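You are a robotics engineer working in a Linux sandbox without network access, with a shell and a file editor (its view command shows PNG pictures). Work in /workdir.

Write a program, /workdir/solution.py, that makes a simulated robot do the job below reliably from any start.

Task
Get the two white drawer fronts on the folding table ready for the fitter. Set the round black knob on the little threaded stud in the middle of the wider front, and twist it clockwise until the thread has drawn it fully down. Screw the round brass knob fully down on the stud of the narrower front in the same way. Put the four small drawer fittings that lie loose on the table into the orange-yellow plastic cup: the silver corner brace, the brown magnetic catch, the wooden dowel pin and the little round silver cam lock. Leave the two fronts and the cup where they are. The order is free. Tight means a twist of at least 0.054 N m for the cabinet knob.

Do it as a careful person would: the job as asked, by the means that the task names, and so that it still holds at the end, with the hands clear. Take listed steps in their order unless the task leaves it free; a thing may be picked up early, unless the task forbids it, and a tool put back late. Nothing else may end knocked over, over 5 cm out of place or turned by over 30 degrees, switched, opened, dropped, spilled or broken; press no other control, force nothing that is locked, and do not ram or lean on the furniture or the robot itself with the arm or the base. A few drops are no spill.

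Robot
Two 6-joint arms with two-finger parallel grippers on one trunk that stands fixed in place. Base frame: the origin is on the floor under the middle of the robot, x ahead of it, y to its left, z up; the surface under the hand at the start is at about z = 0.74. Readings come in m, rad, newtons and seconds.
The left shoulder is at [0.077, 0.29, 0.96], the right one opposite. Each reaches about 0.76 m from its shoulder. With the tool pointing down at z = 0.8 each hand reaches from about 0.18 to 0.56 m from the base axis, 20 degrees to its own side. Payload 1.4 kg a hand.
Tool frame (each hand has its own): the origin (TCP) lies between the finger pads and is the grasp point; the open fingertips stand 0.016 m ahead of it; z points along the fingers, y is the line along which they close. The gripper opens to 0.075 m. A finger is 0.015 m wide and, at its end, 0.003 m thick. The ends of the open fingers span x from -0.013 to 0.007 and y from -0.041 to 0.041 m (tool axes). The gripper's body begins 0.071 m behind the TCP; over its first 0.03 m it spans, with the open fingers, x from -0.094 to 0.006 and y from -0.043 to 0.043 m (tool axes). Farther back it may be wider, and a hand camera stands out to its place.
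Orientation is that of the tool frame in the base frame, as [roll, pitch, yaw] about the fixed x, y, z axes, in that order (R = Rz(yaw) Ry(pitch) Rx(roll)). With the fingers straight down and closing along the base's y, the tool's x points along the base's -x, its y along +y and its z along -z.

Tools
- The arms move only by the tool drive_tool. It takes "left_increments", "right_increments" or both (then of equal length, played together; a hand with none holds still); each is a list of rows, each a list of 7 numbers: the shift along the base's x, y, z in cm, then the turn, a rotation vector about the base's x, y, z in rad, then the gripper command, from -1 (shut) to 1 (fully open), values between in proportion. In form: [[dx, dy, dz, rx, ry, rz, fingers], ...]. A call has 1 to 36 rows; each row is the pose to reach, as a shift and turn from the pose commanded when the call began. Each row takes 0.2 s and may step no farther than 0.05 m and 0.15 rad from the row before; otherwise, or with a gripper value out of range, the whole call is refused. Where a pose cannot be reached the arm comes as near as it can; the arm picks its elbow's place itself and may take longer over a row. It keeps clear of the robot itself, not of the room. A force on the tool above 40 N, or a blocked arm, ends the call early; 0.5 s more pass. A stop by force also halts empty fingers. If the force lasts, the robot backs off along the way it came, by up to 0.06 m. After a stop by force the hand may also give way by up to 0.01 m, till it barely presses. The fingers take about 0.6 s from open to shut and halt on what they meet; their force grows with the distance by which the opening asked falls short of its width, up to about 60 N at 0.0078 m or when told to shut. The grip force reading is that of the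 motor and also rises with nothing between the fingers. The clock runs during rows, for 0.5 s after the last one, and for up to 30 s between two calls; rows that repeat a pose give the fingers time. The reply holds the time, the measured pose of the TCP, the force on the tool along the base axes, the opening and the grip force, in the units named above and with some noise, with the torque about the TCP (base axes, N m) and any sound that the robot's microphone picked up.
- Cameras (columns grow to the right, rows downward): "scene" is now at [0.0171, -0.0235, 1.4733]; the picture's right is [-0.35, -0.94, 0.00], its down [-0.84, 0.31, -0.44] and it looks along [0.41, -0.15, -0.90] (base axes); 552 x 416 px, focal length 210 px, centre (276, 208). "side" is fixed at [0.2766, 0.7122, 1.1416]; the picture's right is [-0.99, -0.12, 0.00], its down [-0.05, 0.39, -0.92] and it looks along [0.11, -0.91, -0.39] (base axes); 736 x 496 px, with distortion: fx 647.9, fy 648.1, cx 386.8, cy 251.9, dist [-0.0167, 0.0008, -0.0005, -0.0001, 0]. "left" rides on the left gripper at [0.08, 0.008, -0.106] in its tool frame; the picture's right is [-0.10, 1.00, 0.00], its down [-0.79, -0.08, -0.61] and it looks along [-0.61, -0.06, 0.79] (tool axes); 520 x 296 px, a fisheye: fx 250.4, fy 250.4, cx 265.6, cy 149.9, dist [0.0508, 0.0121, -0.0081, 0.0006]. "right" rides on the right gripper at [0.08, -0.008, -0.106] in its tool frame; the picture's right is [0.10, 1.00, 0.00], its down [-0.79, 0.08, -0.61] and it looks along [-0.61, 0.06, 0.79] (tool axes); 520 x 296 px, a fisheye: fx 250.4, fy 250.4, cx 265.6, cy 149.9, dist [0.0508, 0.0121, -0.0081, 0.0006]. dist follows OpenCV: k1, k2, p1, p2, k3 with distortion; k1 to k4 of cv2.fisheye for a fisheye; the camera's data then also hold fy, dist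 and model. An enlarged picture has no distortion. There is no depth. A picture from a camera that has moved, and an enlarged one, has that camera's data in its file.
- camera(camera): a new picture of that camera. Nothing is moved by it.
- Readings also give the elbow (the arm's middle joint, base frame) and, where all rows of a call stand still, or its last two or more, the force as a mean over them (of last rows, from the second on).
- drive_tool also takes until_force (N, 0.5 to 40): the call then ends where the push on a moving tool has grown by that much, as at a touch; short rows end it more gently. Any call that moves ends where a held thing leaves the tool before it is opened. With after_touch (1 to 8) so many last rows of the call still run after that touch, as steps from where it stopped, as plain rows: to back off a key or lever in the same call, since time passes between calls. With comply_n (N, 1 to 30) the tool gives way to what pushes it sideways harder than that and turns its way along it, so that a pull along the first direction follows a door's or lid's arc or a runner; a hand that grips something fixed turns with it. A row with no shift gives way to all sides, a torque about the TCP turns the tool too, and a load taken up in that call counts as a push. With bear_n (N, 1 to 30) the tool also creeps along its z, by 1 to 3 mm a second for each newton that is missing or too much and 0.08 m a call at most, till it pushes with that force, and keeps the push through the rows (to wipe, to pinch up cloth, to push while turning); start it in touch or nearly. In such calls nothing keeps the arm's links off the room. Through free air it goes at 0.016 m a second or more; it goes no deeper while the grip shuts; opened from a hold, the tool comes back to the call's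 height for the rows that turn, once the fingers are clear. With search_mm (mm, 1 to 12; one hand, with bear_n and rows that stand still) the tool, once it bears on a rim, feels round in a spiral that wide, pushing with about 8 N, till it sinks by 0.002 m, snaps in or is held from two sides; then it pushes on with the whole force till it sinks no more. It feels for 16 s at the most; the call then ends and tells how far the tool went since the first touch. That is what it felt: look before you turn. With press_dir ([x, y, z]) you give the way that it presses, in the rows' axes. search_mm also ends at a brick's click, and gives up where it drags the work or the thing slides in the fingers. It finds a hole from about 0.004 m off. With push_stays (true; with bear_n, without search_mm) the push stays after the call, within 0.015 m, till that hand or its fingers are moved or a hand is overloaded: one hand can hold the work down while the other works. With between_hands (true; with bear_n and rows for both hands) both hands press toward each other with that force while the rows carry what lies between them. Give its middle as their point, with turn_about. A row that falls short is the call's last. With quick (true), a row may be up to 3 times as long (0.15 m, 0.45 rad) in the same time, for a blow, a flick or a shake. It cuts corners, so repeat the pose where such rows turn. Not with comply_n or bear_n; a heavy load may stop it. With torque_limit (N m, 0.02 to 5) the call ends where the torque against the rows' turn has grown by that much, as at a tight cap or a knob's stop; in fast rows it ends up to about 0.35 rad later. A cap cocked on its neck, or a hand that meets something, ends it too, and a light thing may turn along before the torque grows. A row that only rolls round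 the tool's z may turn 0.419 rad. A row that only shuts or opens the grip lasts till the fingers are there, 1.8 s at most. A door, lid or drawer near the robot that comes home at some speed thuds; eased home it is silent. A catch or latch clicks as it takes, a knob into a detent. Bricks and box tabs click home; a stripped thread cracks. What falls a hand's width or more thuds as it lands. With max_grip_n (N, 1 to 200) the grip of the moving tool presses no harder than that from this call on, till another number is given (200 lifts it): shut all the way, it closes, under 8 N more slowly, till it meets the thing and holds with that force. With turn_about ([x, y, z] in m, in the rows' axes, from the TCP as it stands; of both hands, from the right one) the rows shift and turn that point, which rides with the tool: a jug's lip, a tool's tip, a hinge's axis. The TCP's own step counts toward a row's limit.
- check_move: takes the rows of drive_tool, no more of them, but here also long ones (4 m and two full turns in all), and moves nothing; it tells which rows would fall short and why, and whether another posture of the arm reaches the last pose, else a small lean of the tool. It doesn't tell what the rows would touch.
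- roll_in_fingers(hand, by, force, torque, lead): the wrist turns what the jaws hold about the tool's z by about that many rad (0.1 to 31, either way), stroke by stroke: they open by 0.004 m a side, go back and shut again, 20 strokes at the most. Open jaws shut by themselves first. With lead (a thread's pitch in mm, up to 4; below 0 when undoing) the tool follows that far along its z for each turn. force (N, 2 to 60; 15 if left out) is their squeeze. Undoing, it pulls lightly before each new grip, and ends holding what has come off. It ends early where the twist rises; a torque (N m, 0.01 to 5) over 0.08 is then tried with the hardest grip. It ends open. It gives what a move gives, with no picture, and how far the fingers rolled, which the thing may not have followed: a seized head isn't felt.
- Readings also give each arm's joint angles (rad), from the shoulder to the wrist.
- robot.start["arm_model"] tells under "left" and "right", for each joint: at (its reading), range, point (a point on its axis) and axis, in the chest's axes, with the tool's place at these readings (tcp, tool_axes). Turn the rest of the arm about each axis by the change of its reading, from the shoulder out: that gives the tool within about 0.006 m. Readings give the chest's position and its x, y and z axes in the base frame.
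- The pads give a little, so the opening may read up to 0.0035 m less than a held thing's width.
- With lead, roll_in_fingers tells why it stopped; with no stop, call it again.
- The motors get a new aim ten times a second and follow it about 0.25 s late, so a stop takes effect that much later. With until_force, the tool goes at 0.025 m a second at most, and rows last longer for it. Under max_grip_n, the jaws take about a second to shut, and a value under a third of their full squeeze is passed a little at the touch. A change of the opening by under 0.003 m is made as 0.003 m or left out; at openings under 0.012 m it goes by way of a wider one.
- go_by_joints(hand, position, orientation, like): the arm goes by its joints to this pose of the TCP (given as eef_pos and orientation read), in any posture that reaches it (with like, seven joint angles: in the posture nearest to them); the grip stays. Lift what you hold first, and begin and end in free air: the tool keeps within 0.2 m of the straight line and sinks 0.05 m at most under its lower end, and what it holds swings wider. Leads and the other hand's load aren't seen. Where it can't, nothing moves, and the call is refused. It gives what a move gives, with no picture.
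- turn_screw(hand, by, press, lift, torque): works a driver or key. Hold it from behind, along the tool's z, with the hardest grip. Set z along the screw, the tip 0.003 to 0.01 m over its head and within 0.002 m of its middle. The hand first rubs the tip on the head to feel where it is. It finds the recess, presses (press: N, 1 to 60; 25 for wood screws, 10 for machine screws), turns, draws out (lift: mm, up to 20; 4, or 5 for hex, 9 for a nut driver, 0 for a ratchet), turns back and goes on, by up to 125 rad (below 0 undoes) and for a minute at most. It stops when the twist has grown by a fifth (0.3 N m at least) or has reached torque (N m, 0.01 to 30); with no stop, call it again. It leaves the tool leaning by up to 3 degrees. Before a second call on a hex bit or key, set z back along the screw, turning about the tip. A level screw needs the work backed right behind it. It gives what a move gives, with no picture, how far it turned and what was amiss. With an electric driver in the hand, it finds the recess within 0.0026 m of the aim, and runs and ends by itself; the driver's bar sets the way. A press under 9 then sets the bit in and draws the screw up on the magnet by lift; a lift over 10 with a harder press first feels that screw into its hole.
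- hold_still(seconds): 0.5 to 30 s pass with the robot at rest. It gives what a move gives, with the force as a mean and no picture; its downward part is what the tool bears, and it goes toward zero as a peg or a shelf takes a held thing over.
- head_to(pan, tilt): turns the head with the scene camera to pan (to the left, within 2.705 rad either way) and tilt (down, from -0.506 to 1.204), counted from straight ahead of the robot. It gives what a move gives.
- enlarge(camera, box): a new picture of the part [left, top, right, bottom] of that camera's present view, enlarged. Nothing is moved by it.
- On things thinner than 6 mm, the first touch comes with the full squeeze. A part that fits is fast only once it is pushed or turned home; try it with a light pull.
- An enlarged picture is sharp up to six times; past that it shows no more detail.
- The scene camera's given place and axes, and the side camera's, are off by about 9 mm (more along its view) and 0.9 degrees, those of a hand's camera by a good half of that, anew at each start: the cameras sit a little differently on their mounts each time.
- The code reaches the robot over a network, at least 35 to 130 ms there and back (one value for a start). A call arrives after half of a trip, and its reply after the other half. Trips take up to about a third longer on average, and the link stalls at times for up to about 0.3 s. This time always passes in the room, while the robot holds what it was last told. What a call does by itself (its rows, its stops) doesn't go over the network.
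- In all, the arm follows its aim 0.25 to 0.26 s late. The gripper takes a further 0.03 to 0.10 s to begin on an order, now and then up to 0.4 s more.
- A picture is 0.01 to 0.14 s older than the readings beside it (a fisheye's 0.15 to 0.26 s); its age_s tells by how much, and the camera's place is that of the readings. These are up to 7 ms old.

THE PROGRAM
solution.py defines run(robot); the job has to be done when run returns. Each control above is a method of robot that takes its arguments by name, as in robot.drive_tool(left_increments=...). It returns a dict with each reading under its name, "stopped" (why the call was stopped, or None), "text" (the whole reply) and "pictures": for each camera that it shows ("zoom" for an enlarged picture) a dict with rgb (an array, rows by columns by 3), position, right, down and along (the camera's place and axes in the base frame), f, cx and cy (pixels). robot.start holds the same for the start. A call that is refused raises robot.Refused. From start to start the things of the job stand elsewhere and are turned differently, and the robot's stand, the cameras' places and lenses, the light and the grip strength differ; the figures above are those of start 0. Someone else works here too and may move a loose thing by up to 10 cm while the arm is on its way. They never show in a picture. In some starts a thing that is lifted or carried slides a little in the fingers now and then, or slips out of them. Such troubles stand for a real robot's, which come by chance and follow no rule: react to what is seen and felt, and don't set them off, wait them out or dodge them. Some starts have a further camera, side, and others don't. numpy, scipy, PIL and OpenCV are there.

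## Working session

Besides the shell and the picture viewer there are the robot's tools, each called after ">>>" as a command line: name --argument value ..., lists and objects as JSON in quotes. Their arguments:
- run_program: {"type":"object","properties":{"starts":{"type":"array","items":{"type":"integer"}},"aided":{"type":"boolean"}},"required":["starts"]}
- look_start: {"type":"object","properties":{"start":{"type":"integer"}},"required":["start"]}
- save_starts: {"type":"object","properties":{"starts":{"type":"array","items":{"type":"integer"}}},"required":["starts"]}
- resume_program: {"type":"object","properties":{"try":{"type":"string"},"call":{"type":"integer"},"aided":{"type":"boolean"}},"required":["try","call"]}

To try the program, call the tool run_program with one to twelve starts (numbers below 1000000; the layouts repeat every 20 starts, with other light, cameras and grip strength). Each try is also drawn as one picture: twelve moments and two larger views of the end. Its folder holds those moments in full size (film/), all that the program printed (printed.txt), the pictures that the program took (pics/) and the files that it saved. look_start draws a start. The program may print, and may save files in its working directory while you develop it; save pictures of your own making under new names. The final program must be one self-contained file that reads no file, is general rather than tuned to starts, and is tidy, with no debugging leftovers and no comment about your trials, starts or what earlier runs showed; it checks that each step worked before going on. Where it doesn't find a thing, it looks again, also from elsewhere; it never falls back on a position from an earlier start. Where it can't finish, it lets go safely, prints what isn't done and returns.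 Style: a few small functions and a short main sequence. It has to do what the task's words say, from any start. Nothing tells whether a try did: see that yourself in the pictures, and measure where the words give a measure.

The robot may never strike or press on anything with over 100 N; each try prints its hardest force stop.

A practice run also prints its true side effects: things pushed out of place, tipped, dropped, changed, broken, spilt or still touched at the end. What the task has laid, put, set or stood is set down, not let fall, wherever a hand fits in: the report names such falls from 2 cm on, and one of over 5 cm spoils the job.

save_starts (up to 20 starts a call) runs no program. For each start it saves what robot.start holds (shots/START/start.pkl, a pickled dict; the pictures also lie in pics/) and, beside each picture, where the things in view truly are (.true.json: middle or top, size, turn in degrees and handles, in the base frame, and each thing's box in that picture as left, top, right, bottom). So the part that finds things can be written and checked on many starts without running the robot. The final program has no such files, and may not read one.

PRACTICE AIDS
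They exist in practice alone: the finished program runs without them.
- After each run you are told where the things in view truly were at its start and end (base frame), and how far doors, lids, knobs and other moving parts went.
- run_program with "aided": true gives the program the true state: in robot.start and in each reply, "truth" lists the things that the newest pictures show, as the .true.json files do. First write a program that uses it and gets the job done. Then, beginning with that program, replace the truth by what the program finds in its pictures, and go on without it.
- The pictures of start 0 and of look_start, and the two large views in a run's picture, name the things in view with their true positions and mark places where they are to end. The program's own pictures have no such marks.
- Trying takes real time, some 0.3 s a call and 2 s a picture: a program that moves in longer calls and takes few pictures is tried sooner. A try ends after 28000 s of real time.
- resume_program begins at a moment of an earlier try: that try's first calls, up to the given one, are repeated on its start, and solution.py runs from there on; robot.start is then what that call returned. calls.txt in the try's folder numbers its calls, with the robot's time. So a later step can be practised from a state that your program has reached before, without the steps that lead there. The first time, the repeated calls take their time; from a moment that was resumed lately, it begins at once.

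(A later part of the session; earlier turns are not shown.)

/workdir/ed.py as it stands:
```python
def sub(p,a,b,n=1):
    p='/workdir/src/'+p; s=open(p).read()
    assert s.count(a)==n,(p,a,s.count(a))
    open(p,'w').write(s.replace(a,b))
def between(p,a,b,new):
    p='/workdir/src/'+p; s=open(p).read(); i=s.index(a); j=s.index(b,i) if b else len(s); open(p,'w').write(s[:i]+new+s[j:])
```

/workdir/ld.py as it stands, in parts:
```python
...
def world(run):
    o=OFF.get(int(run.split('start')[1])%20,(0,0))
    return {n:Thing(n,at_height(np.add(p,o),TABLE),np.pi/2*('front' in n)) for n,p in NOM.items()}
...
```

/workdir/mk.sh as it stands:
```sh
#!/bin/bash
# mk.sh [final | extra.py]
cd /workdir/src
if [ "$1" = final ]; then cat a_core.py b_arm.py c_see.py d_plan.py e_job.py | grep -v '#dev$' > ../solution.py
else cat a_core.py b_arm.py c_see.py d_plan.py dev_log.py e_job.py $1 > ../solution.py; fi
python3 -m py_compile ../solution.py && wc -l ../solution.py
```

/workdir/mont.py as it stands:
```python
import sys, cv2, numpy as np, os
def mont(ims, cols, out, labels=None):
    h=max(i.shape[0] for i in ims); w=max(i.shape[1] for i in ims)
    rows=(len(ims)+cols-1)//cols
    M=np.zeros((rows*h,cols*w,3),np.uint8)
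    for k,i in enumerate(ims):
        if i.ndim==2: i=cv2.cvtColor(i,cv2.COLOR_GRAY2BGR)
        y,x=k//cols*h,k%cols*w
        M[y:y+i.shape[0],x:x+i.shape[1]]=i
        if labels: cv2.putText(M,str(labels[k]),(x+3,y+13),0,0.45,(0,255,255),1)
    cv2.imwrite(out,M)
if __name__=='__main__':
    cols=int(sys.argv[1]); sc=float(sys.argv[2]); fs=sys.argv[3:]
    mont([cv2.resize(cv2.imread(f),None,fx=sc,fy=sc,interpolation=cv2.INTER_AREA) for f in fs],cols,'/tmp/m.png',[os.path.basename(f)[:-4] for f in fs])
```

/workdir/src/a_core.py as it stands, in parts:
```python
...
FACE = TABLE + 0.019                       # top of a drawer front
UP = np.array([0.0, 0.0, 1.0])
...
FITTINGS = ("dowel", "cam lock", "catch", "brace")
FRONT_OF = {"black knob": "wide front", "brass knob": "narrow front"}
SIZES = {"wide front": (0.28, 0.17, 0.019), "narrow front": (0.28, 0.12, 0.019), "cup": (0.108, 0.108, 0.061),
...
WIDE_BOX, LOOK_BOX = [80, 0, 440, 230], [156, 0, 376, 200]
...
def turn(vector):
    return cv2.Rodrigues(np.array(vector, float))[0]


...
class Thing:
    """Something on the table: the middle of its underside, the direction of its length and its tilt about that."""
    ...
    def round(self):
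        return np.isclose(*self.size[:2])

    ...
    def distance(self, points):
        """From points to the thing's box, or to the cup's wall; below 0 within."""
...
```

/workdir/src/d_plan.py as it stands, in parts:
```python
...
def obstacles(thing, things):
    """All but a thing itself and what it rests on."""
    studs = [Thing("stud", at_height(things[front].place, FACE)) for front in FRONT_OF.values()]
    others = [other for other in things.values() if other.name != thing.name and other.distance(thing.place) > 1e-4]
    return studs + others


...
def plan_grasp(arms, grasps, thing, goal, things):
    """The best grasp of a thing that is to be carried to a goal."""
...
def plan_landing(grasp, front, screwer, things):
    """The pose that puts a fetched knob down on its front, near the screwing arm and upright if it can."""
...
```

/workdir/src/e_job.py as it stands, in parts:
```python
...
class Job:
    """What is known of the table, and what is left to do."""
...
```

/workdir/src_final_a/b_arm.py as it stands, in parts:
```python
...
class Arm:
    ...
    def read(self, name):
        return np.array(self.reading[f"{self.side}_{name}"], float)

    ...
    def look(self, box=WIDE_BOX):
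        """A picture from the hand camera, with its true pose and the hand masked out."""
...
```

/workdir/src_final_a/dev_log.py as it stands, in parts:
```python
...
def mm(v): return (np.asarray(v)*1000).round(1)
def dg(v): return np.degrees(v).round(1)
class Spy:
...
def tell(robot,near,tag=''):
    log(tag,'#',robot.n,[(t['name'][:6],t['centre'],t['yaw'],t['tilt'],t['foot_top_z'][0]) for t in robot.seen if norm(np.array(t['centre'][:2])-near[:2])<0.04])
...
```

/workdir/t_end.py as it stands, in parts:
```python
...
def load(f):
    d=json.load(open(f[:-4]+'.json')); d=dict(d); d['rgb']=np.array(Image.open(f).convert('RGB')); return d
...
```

```bash
cd /workdir && cat > src/dev_peek.py <<'EOF'


def run(robot):
    robot=Spy(robot)
    def show(tag):
        o=robot.enlarge(camera='right',box=WIDE_BOX)
        print(tag,[(t['centre'],t['yaw'],t['tilt'],t['foot_top_z']) for t in robot.seen if 'knob' in t['name']],o['right_eef_pos'],o['right_force'],o['right_width'])
    show('now')
    w=robot.start['right_width']+0.016
    robot.drive_tool(right_increments=[[0,0,0,0,0,0,2*w/0.075-1]]*3); show('opened')
    robot.hold_still(seconds=1); show('later')
EOF
./mk.sh dev_peek.py
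```

```text
1527 ../solution.py
```

>>> resume_program --try "028_start430" --call 384 --aided true

```text
start 430: the program crashed; ended at 714 s after 1 calls; force stops 0; side effects: front knob1 tipped; front knob1 is still touched; picture: runs/032_start430/film.png
truly, at the start (base frame, m): deep drawer front middle [0.41, -0.21, 0.749], turned 90.0 degrees; small drawer front middle [0.4, 0.09, 0.749], turned 90.0 degrees; corner brace middle [0.54, -0.25, 0.746], turned 0.0 degrees; parts cup middle [0.56, -0.06, 0.77], turned 0.0 degrees; magnetic catch middle [0.54, -0.18, 0.746], turned 0.0 degrees; dowel pin middle [0.53, 0.06, 0.745], turned 0.0 degrees; cam lock middle [0.53, 0.13, 0.746], turned 0.0 degrees; cabinet knob middle [0.27, 0.03, 0.754], turned 0.0 degrees; cabinet knob middle [0.27, -0.15, 0.754], turned 0.0 degrees
truly, at the end (base frame, m): deep drawer front middle [0.41, -0.21, 0.749], turned 90.0 degrees; small drawer front middle [0.4, 0.09, 0.749], turned 90.0 degrees; corner brace middle [0.569, -0.048, 0.763], turned 25.0 degrees; parts cup middle [0.56, -0.06, 0.77], turned 0.0 degrees; magnetic catch middle [0.561, -0.049, 0.75], turned 24.0 degrees; dowel pin middle [0.558, -0.078, 0.749], turned -23.0 degrees; cam lock middle [0.586, -0.073, 0.752], turned -40.0 degrees; cabinet knob middle [0.448, -0.316, 0.776], turned 26.0 degrees; claw hammer middle [0.62, -0.466, 0.754], turned 12.0 degrees; cabinet knob middle [0.27, 0.03, 0.754], turned 0.0 degrees; tape measure middle [0.74, -0.6, 0.761], turned 20.0 degrees; heat pump remote power button middle [0.884, -0.308, 0.765], slid to -0.0 (shut 0.0, open 0.003); heat pump remote middle [0.89, -0.34, 0.749], turned 100.0 degrees; heat pump remote warmer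 button middle [0.891, -0.345, 0.765], slid to -0.0 (shut 0.0, open 0.003); sash brush middle [0.491, -0.75, 0.748], turned 0.0 degrees
truly, parts that move: heat pump remote power button slides from 0 (shut) to 3 (open) mm: -0 at the start, -0 to -0 on the way, -0 at the end; heat pump remote warmer button slides from 0 (shut) to 3 (open) mm: -0 at the start, -0 to -0 on the way, -0 at the end
Traceback (most recent call last):
  File "solution.py", line 1524, in run
    show('now')
    ~~~~^^^^^^^
  File "solution.py", line 1523, in show
    print(tag,[(t['centre'],t['yaw'],t['tilt'],t['foot_top_z']) for t in robot.seen if 'knob' in t['name']],o['right_eef_pos'],o['right_force'],o['right_width'])
                                                                                                            ~^^^^^^^^^^^^^^^^^
KeyError: 'right_eef_pos'
```

```bash
cd /workdir && cat > src/dev_peek.py <<'EOF'


def run(robot):
    robot=Spy(robot)
    def show(tag):
        o=robot.hold_still(seconds=0.5); robot.enlarge(camera='right',box=WIDE_BOX)
        print(tag,[(t['centre'],t['yaw'],t['tilt'],t['foot_top_z']) for t in robot.seen if 'knob' in t['name'] and t['centre'][0]>.4],o['right_eef_pos'],o['right_force'],o['right_width'])
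    show('now')
    for i in range(4):
        robot.drive_tool(right_increments=[[0,0,-0.3,0,0,0,-1]]*3); show('down')
    w=robot.start['right_width']+0.016
    robot.drive_tool(right_increments=[[0,0,0,0,0,0,2*w/0.075-1]]*3); show('opened')
    robot.hold_still(seconds=1); show('later')
EOF
./mk.sh dev_peek.py
```

```text
1529 ../solution.py
```

>>> resume_program --try "028_start430" --call 384 --aided true

```text
start 430: the program ran to its end; ended at 730 s after 20 calls; force stops 0; side effects: front knob1 tipped; picture: runs/033_start430/film.png
truly, at the start (base frame, m): deep drawer front middle [0.41, -0.21, 0.749], turned 90.0 degrees; small drawer front middle [0.4, 0.09, 0.749], turned 90.0 degrees; corner brace middle [0.54, -0.25, 0.746], turned 0.0 degrees; parts cup middle [0.56, -0.06, 0.77], turned 0.0 degrees; magnetic catch middle [0.54, -0.18, 0.746], turned 0.0 degrees; dowel pin middle [0.53, 0.06, 0.745], turned 0.0 degrees; cam lock middle [0.53, 0.13, 0.746], turned 0.0 degrees; cabinet knob middle [0.27, 0.03, 0.754], turned 0.0 degrees; cabinet knob middle [0.27, -0.15, 0.754], turned 0.0 degrees
truly, at the end (base frame, m): deep drawer front middle [0.41, -0.21, 0.749], turned 90.0 degrees; small drawer front middle [0.4, 0.09, 0.749], turned 90.0 degrees; corner brace middle [0.569, -0.048, 0.763], turned 25.0 degrees; parts cup middle [0.56, -0.06, 0.77], turned 0.0 degrees; magnetic catch middle [0.561, -0.049, 0.75], turned 24.0 degrees; cabinet knob middle [0.447, -0.315, 0.776], turned 26.0 degrees; claw hammer middle [0.62, -0.466, 0.754], turned 12.0 degrees; cabinet knob middle [0.27, 0.03, 0.754], turned 0.0 degrees; tape measure middle [0.74, -0.6, 0.761], turned 20.0 degrees; heat pump remote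 power button middle [0.884, -0.308, 0.765], slid to -0.0 (shut 0.0, open 0.003); heat pump remote middle [0.89, -0.34, 0.749], turned 100.0 degrees; heat pump remote warmer button middle [0.891, -0.345, 0.765], slid to -0.0 (shut 0.0, open 0.003); sash brush middle [0.491, -0.75, 0.748], turned 0.0 degrees
truly, parts that move: heat pump remote power button slides from 0 (shut) to 3 (open) mm: -0 at the start, -0 to -0 on the way, -0 at the end; heat pump remote warmer button slides from 0 (shut) to 3 (open) mm: -0 at the start, -0 to -0 on the way, -0 at the end
now [([0.448, -0.316, 0.776], 26.0, 101, [0.751, 0.801])] [0.4461, -0.3084, 0.7755] [-1.6, 0.5, 1.8] 0.0304
down [([0.448, -0.316, 0.776], 26.0, 101, [0.751, 0.801])] [0.4462, -0.3085, 0.7753] [-0.3, 0.1, 3.4] 0.0304
down [([0.448, -0.316, 0.776], 26.0, 101, [0.751, 0.801])] [0.4462, -0.309, 0.7748] [-3.4, 0.8, 5.4] 0.0303
down [([0.448, -0.315, 0.776], 26.0, 101, [0.751, 0.801])] [0.4463, -0.3085, 0.7748] [-1.8, 1.0, 6.9] 0.0303
down [([0.448, -0.315, 0.776], 26.0, 101, [0.751, 0.801])] [0.4465, -0.3082, 0.7746] [-1.2, 0.5, 8.2] 0.0303
opened [([0.447, -0.315, 0.776], 26.0, 101, [0.751, 0.801])] [0.4462, -0.3082, 0.7758] [0.1, 0.6, -0.2] 0.0463
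later [([0.447, -0.315, 0.776], 26.0, 101, [0.751, 0.801])] [0.4462, -0.3082, 0.7758] [0.8, -0.7, 0.3] 0.0463
```

```bash
cd /workdir && ls runs/033_start430/pics | head -4; python3 - <<'EOF'
import json,glob,numpy as np
f=sorted(glob.glob('/workdir/runs/033_start430/pics/*zoom.json'))[-1]
j=json.load(open(f)); C=np.column_stack([j[k] for k in ('right','down','along')])
T=np.column_stack([[0.10,1,0],[-0.79,0.08,-0.61],[-0.61,0.06,0.79]])
print((C@np.linalg.inv(T)).round(2))
EOF
```

```text
431_zoom.json
431_zoom.png
434_zoom.json
434_zoom.png
[[-0.18  0.98  0.03]
 [ 0.98  0.18  0.01]
 [ 0.01  0.03 -1.  ]]
```

```bash
cd /workdir && cat > t_land.py <<'EOF'
from t_near import *
W=world('start10')
for k in FITTINGS: del W[k]
for tilt in (102,68,180):
  knob=Thing('black knob',np.array([.447,-.316,FACE]),np.radians(190),np.radians(tilt)); W['black knob']=knob
  g=plan_grasp([arms[1]],fetching_grasps,knob,W['wide front'].place,W)
  for dz in (-.001,0,.001,.003):
    f=replace(W['wide front'],place=W['wide front'].place+dz*UP)
    try: l=plan_landing(g,f,arms[1],W); print(tilt,dz,'->',dg(l.thing.tilt),mm(l.thing.place))
    except Trouble as e: print(tilt,dz,e)
EOF
python3 t_land.py; python3 - <<'EOF'
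from ed import *
sub('d_plan.py','''    others = [other for other in things.values() if other.name != thing.name and other.distance(thing.place) > 1e-4]
    return studs + others
''','''    beneath = thing.place - 0.01 * UP
    return studs + [other for other in things.values() if other.name != thing.name and other.distance(beneath) > 0]
''')
EOF
echo fixed; python3 t_land.py; grep -n head_to runs/028_start432/calls.txt
```

```text
102 -0.001 -> 68.0 [ 444.  -316.4  758. ]
102 0 -> 68.0 [ 444.  -316.4  759. ]
102 0.001 -> 102.0 [ 444.  -316.4  760. ]
102 0.003 -> 102.0 [ 444.  -316.4  762. ]
68 -0.001 -> 0.0 [ 444.  -316.4  758. ]
68 0 -> 0.0 [ 444.  -316.4  759. ]
68 0.001 -> 0.0 [ 444.  -316.4  760. ]
68 0.003 -> 0.0 [ 444.  -316.4  762. ]
180 -0.001 -> 102.0 [ 444.  -316.4  758. ]
180 0 -> 102.0 [ 444.  -316.4  759. ]
180 0.001 -> 102.0 [ 444.  -316.4  760. ]
180 0.003 -> 102.0 [ 444.  -316.4  762. ]
fixed
102 -0.001 -> 68.0 [ 444.  -316.4  758. ]
102 0 -> 68.0 [ 444.  -316.4  759. ]
102 0.001 -> 68.0 [ 444.  -316.4  760. ]
102 0.003 -> 68.0 [ 444.  -316.4  762. ]
68 -0.001 -> 0.0 [ 444.  -316.4  758. ]
68 0 -> 0.0 [ 444.  -316.4  759. ]
68 0.001 -> 0.0 [ 444.  -316.4  760. ]
68 0.003 -> 0.0 [ 444.  -316.4  762. ]
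180 -0.001 -> 102.0 [ 444.  -316.4  758. ]
180 0 -> 102.0 [ 444.  -316.4  759. ]
180 0.001 -> 102.0 [ 444.  -316.4  760. ]
180 0.003 -> 102.0 [ 444.  -316.4  762. ]
3:3 8.8 s head_to
245:245 421.8 s head_to
494:494 906.8 s head_to
```

```bash
cd /workdir && sed -n 205,246p runs/028_start432/calls.txt | tr '\n' ';'; python3 - <<'EOF'
import glob,json,os
fs=sorted(glob.glob('runs/028_start432/pics/*_zoom.json'), key=lambda f:int(f.split('/')[-1].split('_')[0]))
out=[]
for f in fs:
    k=int(f.split('/')[-1].split('_')[0]); j=json.load(open(f))
    if 225<k<345 and j['position'][2]<1.2: out.append(f[:-5]+'.png'); print(k,[round(x,3) for x in j['position']],round(j['f']))
os.system('python3 mont.py 6 0.4 '+' '.join(out[:24]))
EOF
```

```text
205 349.5 s drive_tool;206 351.6 s drive_tool;207 353.8 s drive_tool;208 356.0 s drive_tool;209 357.0 s hold_still;210 357.1 s enlarge;211 358.3 s drive_tool;212 360.5 s drive_tool;213 362.7 s drive_tool;214 364.9 s drive_tool;215 367.0 s drive_tool;216 369.2 s drive_tool;217 371.4 s drive_tool;218 373.5 s drive_tool;219 375.7 s drive_tool;220 378.5 s drive_tool;221 380.5 s drive_tool;222 384.4 s drive_tool;223 385.5 s hold_still;224 385.8 s enlarge;225 387.3 s drive_tool;226 389.5 s drive_tool;227 391.7 s drive_tool;228 392.8 s hold_still;229 392.8 s enlarge;230 394.2 s drive_tool;231 396.4 s drive_tool;232 398.6 s drive_tool;233 400.8 s drive_tool;234 402.9 s drive_tool;235 405.1 s drive_tool;236 406.2 s hold_still;237 406.3 s enlarge;238 408.0 s drive_tool;239 409.1 s drive_tool;240 410.4 s drive_tool;241 411.8 s drive_tool;242 413.1 s drive_tool;243 414.9 s drive_tool;244 420.7 s drive_tool;245 421.8 s head_to;246 421.8 s enlarge;234 [0.297, -0.09, 0.959] 499
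237 [0.299, -0.087, 0.891] 754
244 [0.296, -0.087, 0.871] 754
260 [0.547, -0.16, 0.955] 271
265 [0.549, -0.163, 0.935] 754
274 [0.541, -0.152, 0.922] 754
293 [0.366, -0.194, 1.006] 271
296 [0.411, -0.201, 0.972] 271
299 [0.364, -0.098, 0.968] 271
302 [0.366, -0.158, 0.96] 271
305 [0.334, -0.174, 0.98] 271
309 [0.303, 0.001, 0.957] 271
316 [0.549, -0.164, 0.931] 271
318 [0.549, -0.164, 0.931] 754
333 [0.545, -0.163, 0.905] 271
335 [0.545, -0.163, 0.905] 754
```

View /tmp/m.png

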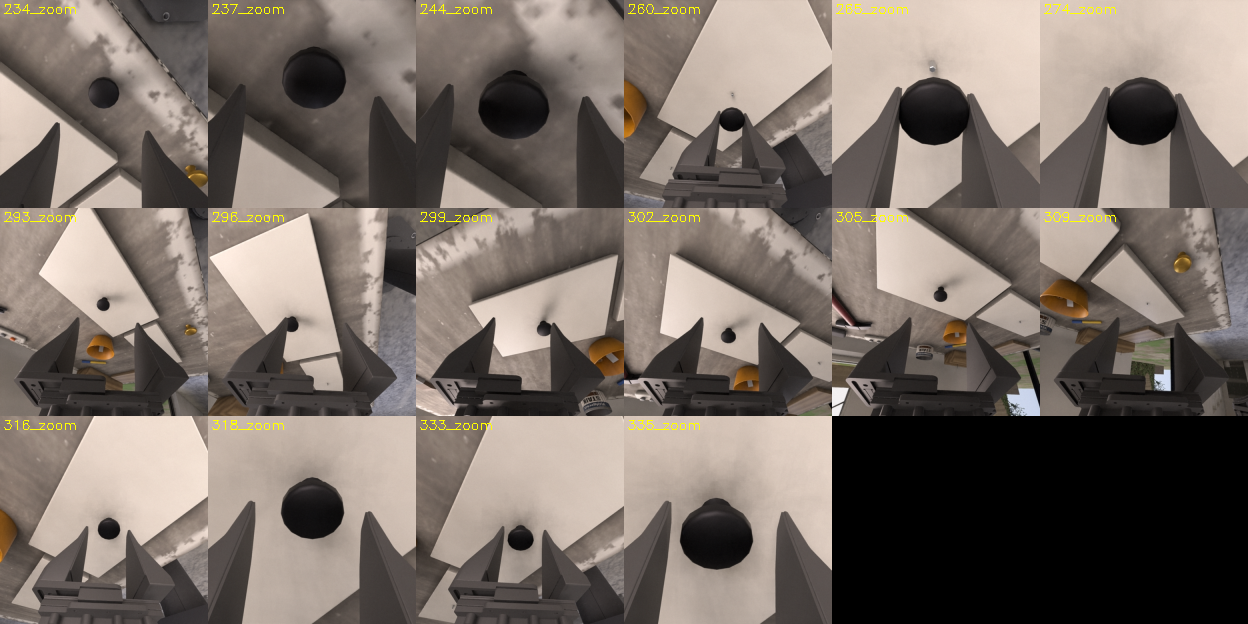

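```bash
cd /workdir && cat > src/dev_roll.py <<'EOF'


_fg=fitting_grasps
def fitting_grasps(arm,part):
    for c,g in _fg(arm,part):
        lean=np.arccos(-g.axes[2,2]); sk=np.arcsin(min(abs(g.axes[:,1]@turn(part.yaw*UP)[:,0]),1))
        yield c+10*(not g.slanted)+10*(abs(g.axes[2,1])<0.3)+10*(g.opening-g.width>0.02)+10*(lean<0.65)+3*(not part.round and not 0.15<sk<0.35),g
_close=close_on
def close_on(g):
    try: _close(g)
    finally: g.arm.look(); tell(g.arm.robot,g.tcp,'  closed w %.4f'%g.arm.read('width'))
Job.at_hand_=Job.at_hand
Job.at_hand=lambda s:[n for n in s.at_hand_() if n in FITTINGS]
_init=Job.__init__
def _new(s,r): _init(s,r); s.to_do=list(FITTINGS)
Job.__init__=_new
EOF
./mk.sh dev_roll.py
```

```text
1532 ../solution.py
```

>>> run_program --starts '[211,212,214,213,201,215,200,204]' --aided true

```text
start 211: the program ran to its end; ended at 378 s after 232 calls; force stops 0; side effects: corner brace was let fall 2 cm into its place; magnetic catch was let fall 4 cm into its place; picture: runs/034_start211/film.png
truly, at the start (base frame, m): deep drawer front middle [0.51, -0.11, 0.749], turned 90.0 degrees; small drawer front middle [0.5, 0.19, 0.749], turned 90.0 degrees; corner brace middle [0.64, -0.15, 0.746], turned 0.0 degrees; parts cup middle [0.66, 0.04, 0.77], turned 0.0 degrees; magnetic catch middle [0.64, -0.08, 0.746], turned 0.0 degrees; dowel pin middle [0.63, 0.16, 0.745], turned 0.0 degrees; cam lock middle [0.63, 0.23, 0.746], turned 0.0 degrees; cabinet knob middle [0.37, 0.13, 0.754], turned 0.0 degrees; cabinet knob middle [0.37, -0.05, 0.754], turned 0.0 degrees
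truly, at the end (base frame, m): deep drawer front middle [0.51, -0.11, 0.749], turned 90.0 degrees; small drawer front middle [0.5, 0.19, 0.749], turned 90.0 degrees; corner brace middle [0.674, 0.036, 0.762], turned 38.0 degrees; parts cup middle [0.66, 0.04, 0.77], turned 0.0 degrees; magnetic catch middle [0.657, 0.058, 0.75], turned -5.0 degrees; dowel pin middle [0.666, 0.026, 0.749], turned -3.0 degrees; cam lock middle [0.67, 0.013, 0.751], turned -7.0 degrees; cabinet knob middle [0.37, 0.13, 0.754], turned 0.0 degrees
truly, parts that move: left nail slides from 0 (shut) to 26 (open) mm: 0 at the start, 0 to 0 on the way, 0 at the end; middle nail slides from 0 (shut) to 26 (open) mm: 0 at the start, 0 to 0 on the way, 0 at the end; heat pump remote power button slides from 0 (shut) to 3 (open) mm: -0 at the start, -0 to -0 on the way, -0 at the end; heat pump remote warmer button slides from 0 (shut) to 3 (open) mm: -0 at the start, -0 to -0 on the way, -0 at the end; right nail slides from 0 (shut) to 26 (open) mm: 0 at the start, 0 to 0 on the way, 0 at the end; heat pump remote cooler button slides from 0 (shut) to 3 (open) mm: -0 at the start, -0 to -0 on the way, -0 at the end
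Done.

start 212: the program ran to its end; ended at 388 s after 239 calls; force stops 0; side effects: corner brace was let fall 3 cm into its place; picture: runs/034_start212/film.png
truly, at the start (base frame, m): deep drawer front middle [0.51, -0.11, 0.749], turned 90.0 degrees; small drawer front middle [0.5, 0.19, 0.749], turned 90.0 degrees; corner brace middle [0.64, -0.15, 0.746], turned 0.0 degrees; parts cup middle [0.66, 0.04, 0.77], turned 0.0 degrees; magnetic catch middle [0.64, -0.08, 0.746], turned 0.0 degrees; dowel pin middle [0.63, 0.16, 0.745], turned 0.0 degrees; cam lock middle [0.63, 0.23, 0.746], turned 0.0 degrees; cabinet knob middle [0.37, 0.13, 0.754], turned 0.0 degrees; cabinet knob middle [0.37, -0.05, 0.754], turned 0.0 degrees
truly, at the end (base frame, m): deep drawer front middle [0.51, -0.11, 0.749], turned 90.0 degrees; small drawer front middle [0.5, 0.19, 0.749], turned 90.0 degrees; corner brace middle [0.673, 0.043, 0.75], turned 0.0 degrees; parts cup middle [0.66, 0.04, 0.77], turned 0.0 degrees; magnetic catch middle [0.654, 0.063, 0.752], turned 16.0 degrees; dowel pin middle [0.669, 0.023, 0.749], turned -5.0 degrees; cam lock middle [0.678, 0.024, 0.76], turned -17.0 degrees; cabinet knob middle [0.37, 0.13, 0.754], turned 0.0 degrees
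truly, parts that move: middle nail slides from 0 (shut) to 26 (open) mm: 0 at the start, 0 to 0 on the way, 0 at the end; left nail slides from 0 (shut) to 26 (open) mm: 0 at the start, 0 to 0 on the way, 0 at the end; heat pump remote power button slides from 0 (shut) to 3 (open) mm: -0 at the start, -0 to -0 on the way, -0 at the end; right nail slides from 0 (shut) to 26 (open) mm: 0 at the start, 0 to 0 on the way, 0 at the end; heat pump remote warmer button slides from 0 (shut) to 3 (open) mm: -0 at the start, -0 to -0 on the way, -0 at the end; heat pump remote cooler button slides from 0 (shut) to 3 (open) mm: -0 at the start, -0 to -0 on the way, -0 at the end
Done.

start 214: the program ran to its end; ended at 1106 s after 542 calls; force stops 0; side effects: corner brace was let fall 3 cm into its place; picture: runs/034_start214/film.png
truly, at the start (base frame, m): deep drawer front middle [0.46, -0.26, 0.749], turned 90.0 degrees; small drawer front middle [0.45, 0.04, 0.749], turned 90.0 degrees; corner brace middle [0.59, -0.3, 0.746], turned 0.0 degrees; parts cup middle [0.61, -0.11, 0.77], turned 0.0 degrees; magnetic catch middle [0.59, -0.23, 0.746], turned 0.0 degrees; dowel pin middle [0.58, 0.01, 0.745], turned 0.0 degrees; cam lock middle [0.58, 0.08, 0.746], turned 0.0 degrees; cabinet knob middle [0.32, -0.02, 0.754], turned 0.0 degrees; cabinet knob middle [0.32, -0.2, 0.754], turned 0.0 degrees
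truly, at the end (base frame, m): deep drawer front middle [0.46, -0.26, 0.749], turned 90.0 degrees; small drawer front middle [0.45, 0.04, 0.749], turned 90.0 degrees; corner brace middle [0.569, -0.339, 0.746], turned 22.0 degrees; parts cup middle [0.61, -0.11, 0.77], turned 0.0 degrees; magnetic catch middle [0.598, -0.097, 0.752], turned 20.0 degrees; dowel pin middle [0.602, -0.119, 0.749], turned 20.0 degrees; cam lock middle [0.631, -0.101, 0.751], turned -9.0 degrees; cabinet knob middle [0.32, -0.2, 0.754], turned 0.0 degrees
truly, parts that move: left nail slides from 0 (shut) to 26 (open) mm: 0 at the start, 0 to 0 on the way, 0 at the end; middle nail slides from 0 (shut) to 26 (open) mm: 0 at the start, 0 to 0 on the way, 0 at the end; heat pump remote power button slides from 0 (shut) to 3 (open) mm: -0 at the start, -0 to -0 on the way, -0 at the end; right nail slides from 0 (shut) to 26 (open) mm: 0 at the start, 0 to 0 on the way, 0 at the end; heat pump remote warmer button slides from 0 (shut) to 3 (open) mm: -0 at the start, -0 to -0 on the way, -0 at the end; heat pump remote cooler button slides from 0 (shut) to 3 (open) mm: -0 at the start, -0 to -0 on the way, -0 at the end
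cam lock: it is not in the fingers
cam lock: out of reach
brace: stopped in row 7 (right hand): the held thing left the tool; the commanded pose is now the measured one
brace: the brace is not where it was
brace: the brace is not where it was
brace: the brace is not where it was
brace: it is not where it was
brace: the brace is not where it was
Not done: brace.

start 213: the program ran to its end; ended at 398 s after 233 calls; force stops 0; side effects: none; picture: runs/034_start213/film.png
truly, at the start (base frame, m): deep drawer front middle [0.46, -0.21, 0.749], turned 90.0 degrees; small drawer front middle [0.45, 0.09, 0.749], turned 90.0 degrees; corner brace middle [0.59, -0.25, 0.746], turned 0.0 degrees; parts cup middle [0.61, -0.06, 0.77], turned 0.0 degrees; magnetic catch middle [0.59, -0.18, 0.746], turned 0.0 degrees; dowel pin middle [0.58, 0.06, 0.745], turned 0.0 degrees; cam lock middle [0.58, 0.13, 0.746], turned 0.0 degrees; cabinet knob middle [0.32, -0.15, 0.754], turned 0.0 degrees; cabinet knob middle [0.32, 0.03, 0.754], turned 0.0 degrees
truly, at the end (base frame, m): deep drawer front middle [0.46, -0.21, 0.749], turned 90.0 degrees; small drawer front middle [0.45, 0.09, 0.749], turned 90.0 degrees; corner brace middle [0.624, -0.049, 0.76], turned 27.0 degrees; parts cup middle [0.61, -0.06, 0.77], turned 0.0 degrees; magnetic catch middle [0.596, -0.059, 0.75], turned 18.0 degrees; dowel pin middle [0.624, -0.066, 0.749], turned 34.0 degrees; cam lock middle [0.627, -0.08, 0.752], turned 20.0 degrees; cabinet knob middle [0.32, -0.15, 0.754], turned 0.0 degrees
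truly, parts that move: left nail slides from 0 (shut) to 26 (open) mm: 0 at the start, 0 to 0 on the way, 0 at the end; middle nail slides from 0 (shut) to 26 (open) mm: 0 at the start, 0 to 0 on the way, 0 at the end; heat pump remote power button slides from 0 (shut) to 3 (open) mm: -0 at the start, -0 to -0 on the way, -0 at the end; heat pump remote warmer button slides from 0 (shut) to 3 (open) mm: -0 at the start, -0 to -0 on the way, -0 at the end; heat pump remote cooler button slides from 0 (shut) to 3 (open) mm: -0 at the start, -0 to -0 on the way, -0 at the end
Done.

start 201: the program ran to its end; ended at 413 s after 235 calls; force stops 0; side effects: none; picture: runs/034_start201/film.png
truly, at the start (base frame, m): deep drawer front middle [0.46, -0.11, 0.749], turned 90.0 degrees; small drawer front middle [0.45, 0.19, 0.749], turned 90.0 degrees; corner brace middle [0.59, -0.15, 0.746], turned 0.0 degrees; parts cup middle [0.61, 0.04, 0.77], turned 0.0 degrees; magnetic catch middle [0.59, -0.08, 0.746], turned 0.0 degrees; dowel pin middle [0.58, 0.16, 0.745], turned 0.0 degrees; cam lock middle [0.58, 0.23, 0.746], turned 0.0 degrees; cabinet knob middle [0.32, 0.13, 0.754], turned 0.0 degrees; cabinet knob middle [0.32, -0.05, 0.754], turned 0.0 degrees; sash brush middle [0.541, -0.65, 0.748], turned 0.0 degrees
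truly, at the end (base frame, m): deep drawer front middle [0.46, -0.11, 0.749], turned 90.0 degrees; small drawer front middle [0.45, 0.19, 0.749], turned 90.0 degrees; corner brace middle [0.624, 0.056, 0.768], turned 33.0 degrees; parts cup middle [0.61, 0.04, 0.77], turned 0.0 degrees; magnetic catch middle [0.616, 0.044, 0.757], turned 29.0 degrees; dowel pin middle [0.604, 0.025, 0.749], turned -32.0 degrees; cam lock middle [0.596, 0.066, 0.752], turned 118.0 degrees; cabinet knob middle [0.32, 0.13, 0.754], turned 0.0 degrees; sash brush middle [0.541, -0.65, 0.748], turned 0.0 degrees
truly, parts that move: heat pump remote power button slides from 0 (shut) to 3 (open) mm: -0 at the start, -0 to -0 on the way, -0 at the end; heat pump remote warmer button slides from 0 (shut) to 3 (open) mm: -0 at the start, -0 to -0 on the way, -0 at the end; right nail slides from 0 (shut) to 26 (open) mm: 0 at the start, 0 to 0 on the way, 0 at the end; heat pump remote cooler button slides from 0 (shut) to 3 (open) mm: -0 at the start, -0 to -0 on the way, -0 at the end; left nail slides from 0 (shut) to 26 (open) mm: 0 at the start, 0 to 0 on the way, 0 at the end
Done.

start 215: the program ran to its end; ended at 404 s after 238 calls; force stops 0; side effects: none; picture: runs/034_start215/film.png
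truly, at the start (base frame, m): deep drawer front middle [0.46, -0.16, 0.749], turned 90.0 degrees; small drawer front middle [0.45, 0.14, 0.749], turned 90.0 degrees; corner brace middle [0.59, -0.2, 0.746], turned 0.0 degrees; parts cup middle [0.61, -0.01, 0.77], turned 0.0 degrees; magnetic catch middle [0.59, -0.13, 0.746], turned 0.0 degrees; dowel pin middle [0.58, 0.11, 0.745], turned 0.0 degrees; cam lock middle [0.58, 0.18, 0.746], turned 0.0 degrees; cabinet knob middle [0.32, 0.08, 0.754], turned 0.0 degrees; cabinet knob middle [0.32, -0.1, 0.754], turned 0.0 degrees
truly, at the end (base frame, m): deep drawer front middle [0.46, -0.16, 0.749], turned 90.0 degrees; small drawer front middle [0.45, 0.14, 0.749], turned 90.0 degrees; corner brace middle [0.618, 0.001, 0.763], turned 28.0 degrees; parts cup middle [0.61, -0.01, 0.77], turned 0.0 degrees; magnetic catch middle [0.615, -0.001, 0.75], turned 12.0 degrees; dowel pin middle [0.589, -0.014, 0.749], turned -57.0 degrees; cam lock middle [0.621, -0.016, 0.75], turned -18.0 degrees; cabinet knob middle [0.32, -0.1, 0.754], turned 0.0 degrees; sash brush middle [0.541, -0.7, 0.748], turned 0.0 degrees
truly, parts that move: left nail slides from 0 (shut) to 26 (open) mm: 0 at the start, 0 to 0 on the way, 0 at the end; middle nail slides from 0 (shut) to 26 (open) mm: 0 at the start, 0 to 0 on the way, 0 at the end; heat pump remote warmer button slides from 0 (shut) to 3 (open) mm: -0 at the start, -0 to -0 on the way, -0 at the end; heat pump remote power button slides from 0 (shut) to 3 (open) mm: -0 at the start, -0 to -0 on the way, -0 at the end; heat pump remote cooler button slides from 0 (shut) to 3 (open) mm: -0 at the start, -0 to -0 on the way, -0 at the end
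Done.

start 200: the program ran to its end; ended at 421 s after 236 calls; force stops 0; side effects: none; picture: runs/034_start200/film.png
truly, at the start (base frame, m): deep drawer front middle [0.41, -0.16, 0.749], turned 90.0 degrees; small drawer front middle [0.4, 0.14, 0.749], turned 90.0 degrees; corner brace middle [0.54, -0.2, 0.746], turned 0.0 degrees; parts cup middle [0.56, -0.01, 0.77], turned 0.0 degrees; magnetic catch middle [0.54, -0.13, 0.746], turned 0.0 degrees; dowel pin middle [0.53, 0.11, 0.745], turned 0.0 degrees; cam lock middle [0.53, 0.18, 0.746], turned 0.0 degrees; cabinet knob middle [0.27, -0.1, 0.754], turned 0.0 degrees; cabinet knob middle [0.27, 0.08, 0.754], turned 0.0 degrees
truly, at the end (base frame, m): deep drawer front middle [0.41, -0.16, 0.749], turned 90.0 degrees; small drawer front middle [0.4, 0.14, 0.749], turned 90.0 degrees; corner brace middle [0.55, -0.018, 0.758], turned 9.0 degrees; parts cup middle [0.562, -0.008, 0.77], turned 0.0 degrees; magnetic catch middle [0.564, 0.01, 0.756], turned 20.0 degrees; dowel pin middle [0.56, -0.012, 0.749], turned -28.0 degrees; cam lock middle [0.567, -0.03, 0.751], turned -19.0 degrees; cabinet knob middle [0.27, -0.1, 0.754], turned 0.0 degrees; sash brush middle [0.491, -0.7, 0.748], turned 0.0 degrees; claw hammer middle [0.62, -0.416, 0.754], turned 12.0 degrees
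truly, parts that move: left nail slides from 0 (shut) to 26 (open) mm: 0 at the start, 0 to 0 on the way, 0 at the end; middle nail slides from 0 (shut) to 26 (open) mm: 0 at the start, 0 to 0 on the way, 0 at the end; heat pump remote power button slides from 0 (shut) to 3 (open) mm: -0 at the start, -0 to -0 on the way, -0 at the end; heat pump remote warmer button slides from 0 (shut) to 3 (open) mm: -0 at the start, -0 to -0 on the way, -0 at the end; heat pump remote cooler button slides from 0 (shut) to 3 (open) mm: -0 at the start, -0 to -0 on the way, -0 at the end
Done.

start 204: the program ran to its end; ended at 448 s after 259 calls; force stops 0; side effects: none; picture: runs/034_start204/film.png
truly, at the start (base frame, m): deep drawer front middle [0.46, -0.26, 0.749], turned 90.0 degrees; small drawer front middle [0.45, 0.04, 0.749], turned 90.0 degrees; corner brace middle [0.59, -0.3, 0.746], turned 0.0 degrees; parts cup middle [0.61, -0.11, 0.77], turned 0.0 degrees; magnetic catch middle [0.59, -0.23, 0.746], turned 0.0 degrees; dowel pin middle [0.58, 0.01, 0.745], turned 0.0 degrees; cam lock middle [0.58, 0.08, 0.746], turned 0.0 degrees; cabinet knob middle [0.32, -0.02, 0.754], turned 0.0 degrees; cabinet knob middle [0.32, -0.2, 0.754], turned 0.0 degrees
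truly, at the end (base frame, m): deep drawer front middle [0.46, -0.26, 0.749], turned 90.0 degrees; small drawer front middle [0.45, 0.04, 0.749], turned 90.0 degrees; corner brace middle [0.629, -0.11, 0.758], turned 39.0 degrees; parts cup middle [0.61, -0.11, 0.77], turned 0.0 degrees; magnetic catch middle [0.601, -0.097, 0.752], turned 20.0 degrees; dowel pin middle [0.617, -0.131, 0.749], turned 37.0 degrees; cam lock middle [0.606, -0.123, 0.75], turned 16.0 degrees; cabinet knob middle [0.32, -0.2, 0.754], turned 0.0 degrees
truly, parts that move: left nail slides from 0 (shut) to 26 (open) mm: 0 at the start, 0 to 0 on the way, 0 at the end; middle nail slides from 0 (shut) to 26 (open) mm: 0 at the start, 0 to 0 on the way, 0 at the end; heat pump remote power button slides from 0 (shut) to 3 (open) mm: -0 at the start, -0 to -0 on the way, -0 at the end; heat pump remote warmer button slides from 0 (shut) to 3 (open) mm: -0 at the start, -0 to -0 on the way, -0 at the end; heat pump remote cooler button slides from 0 (shut) to 3 (open) mm: -0 at the start, -0 to -0 on the way, -0 at the end
catch: the fingertips do not get down beside it
Done.
```

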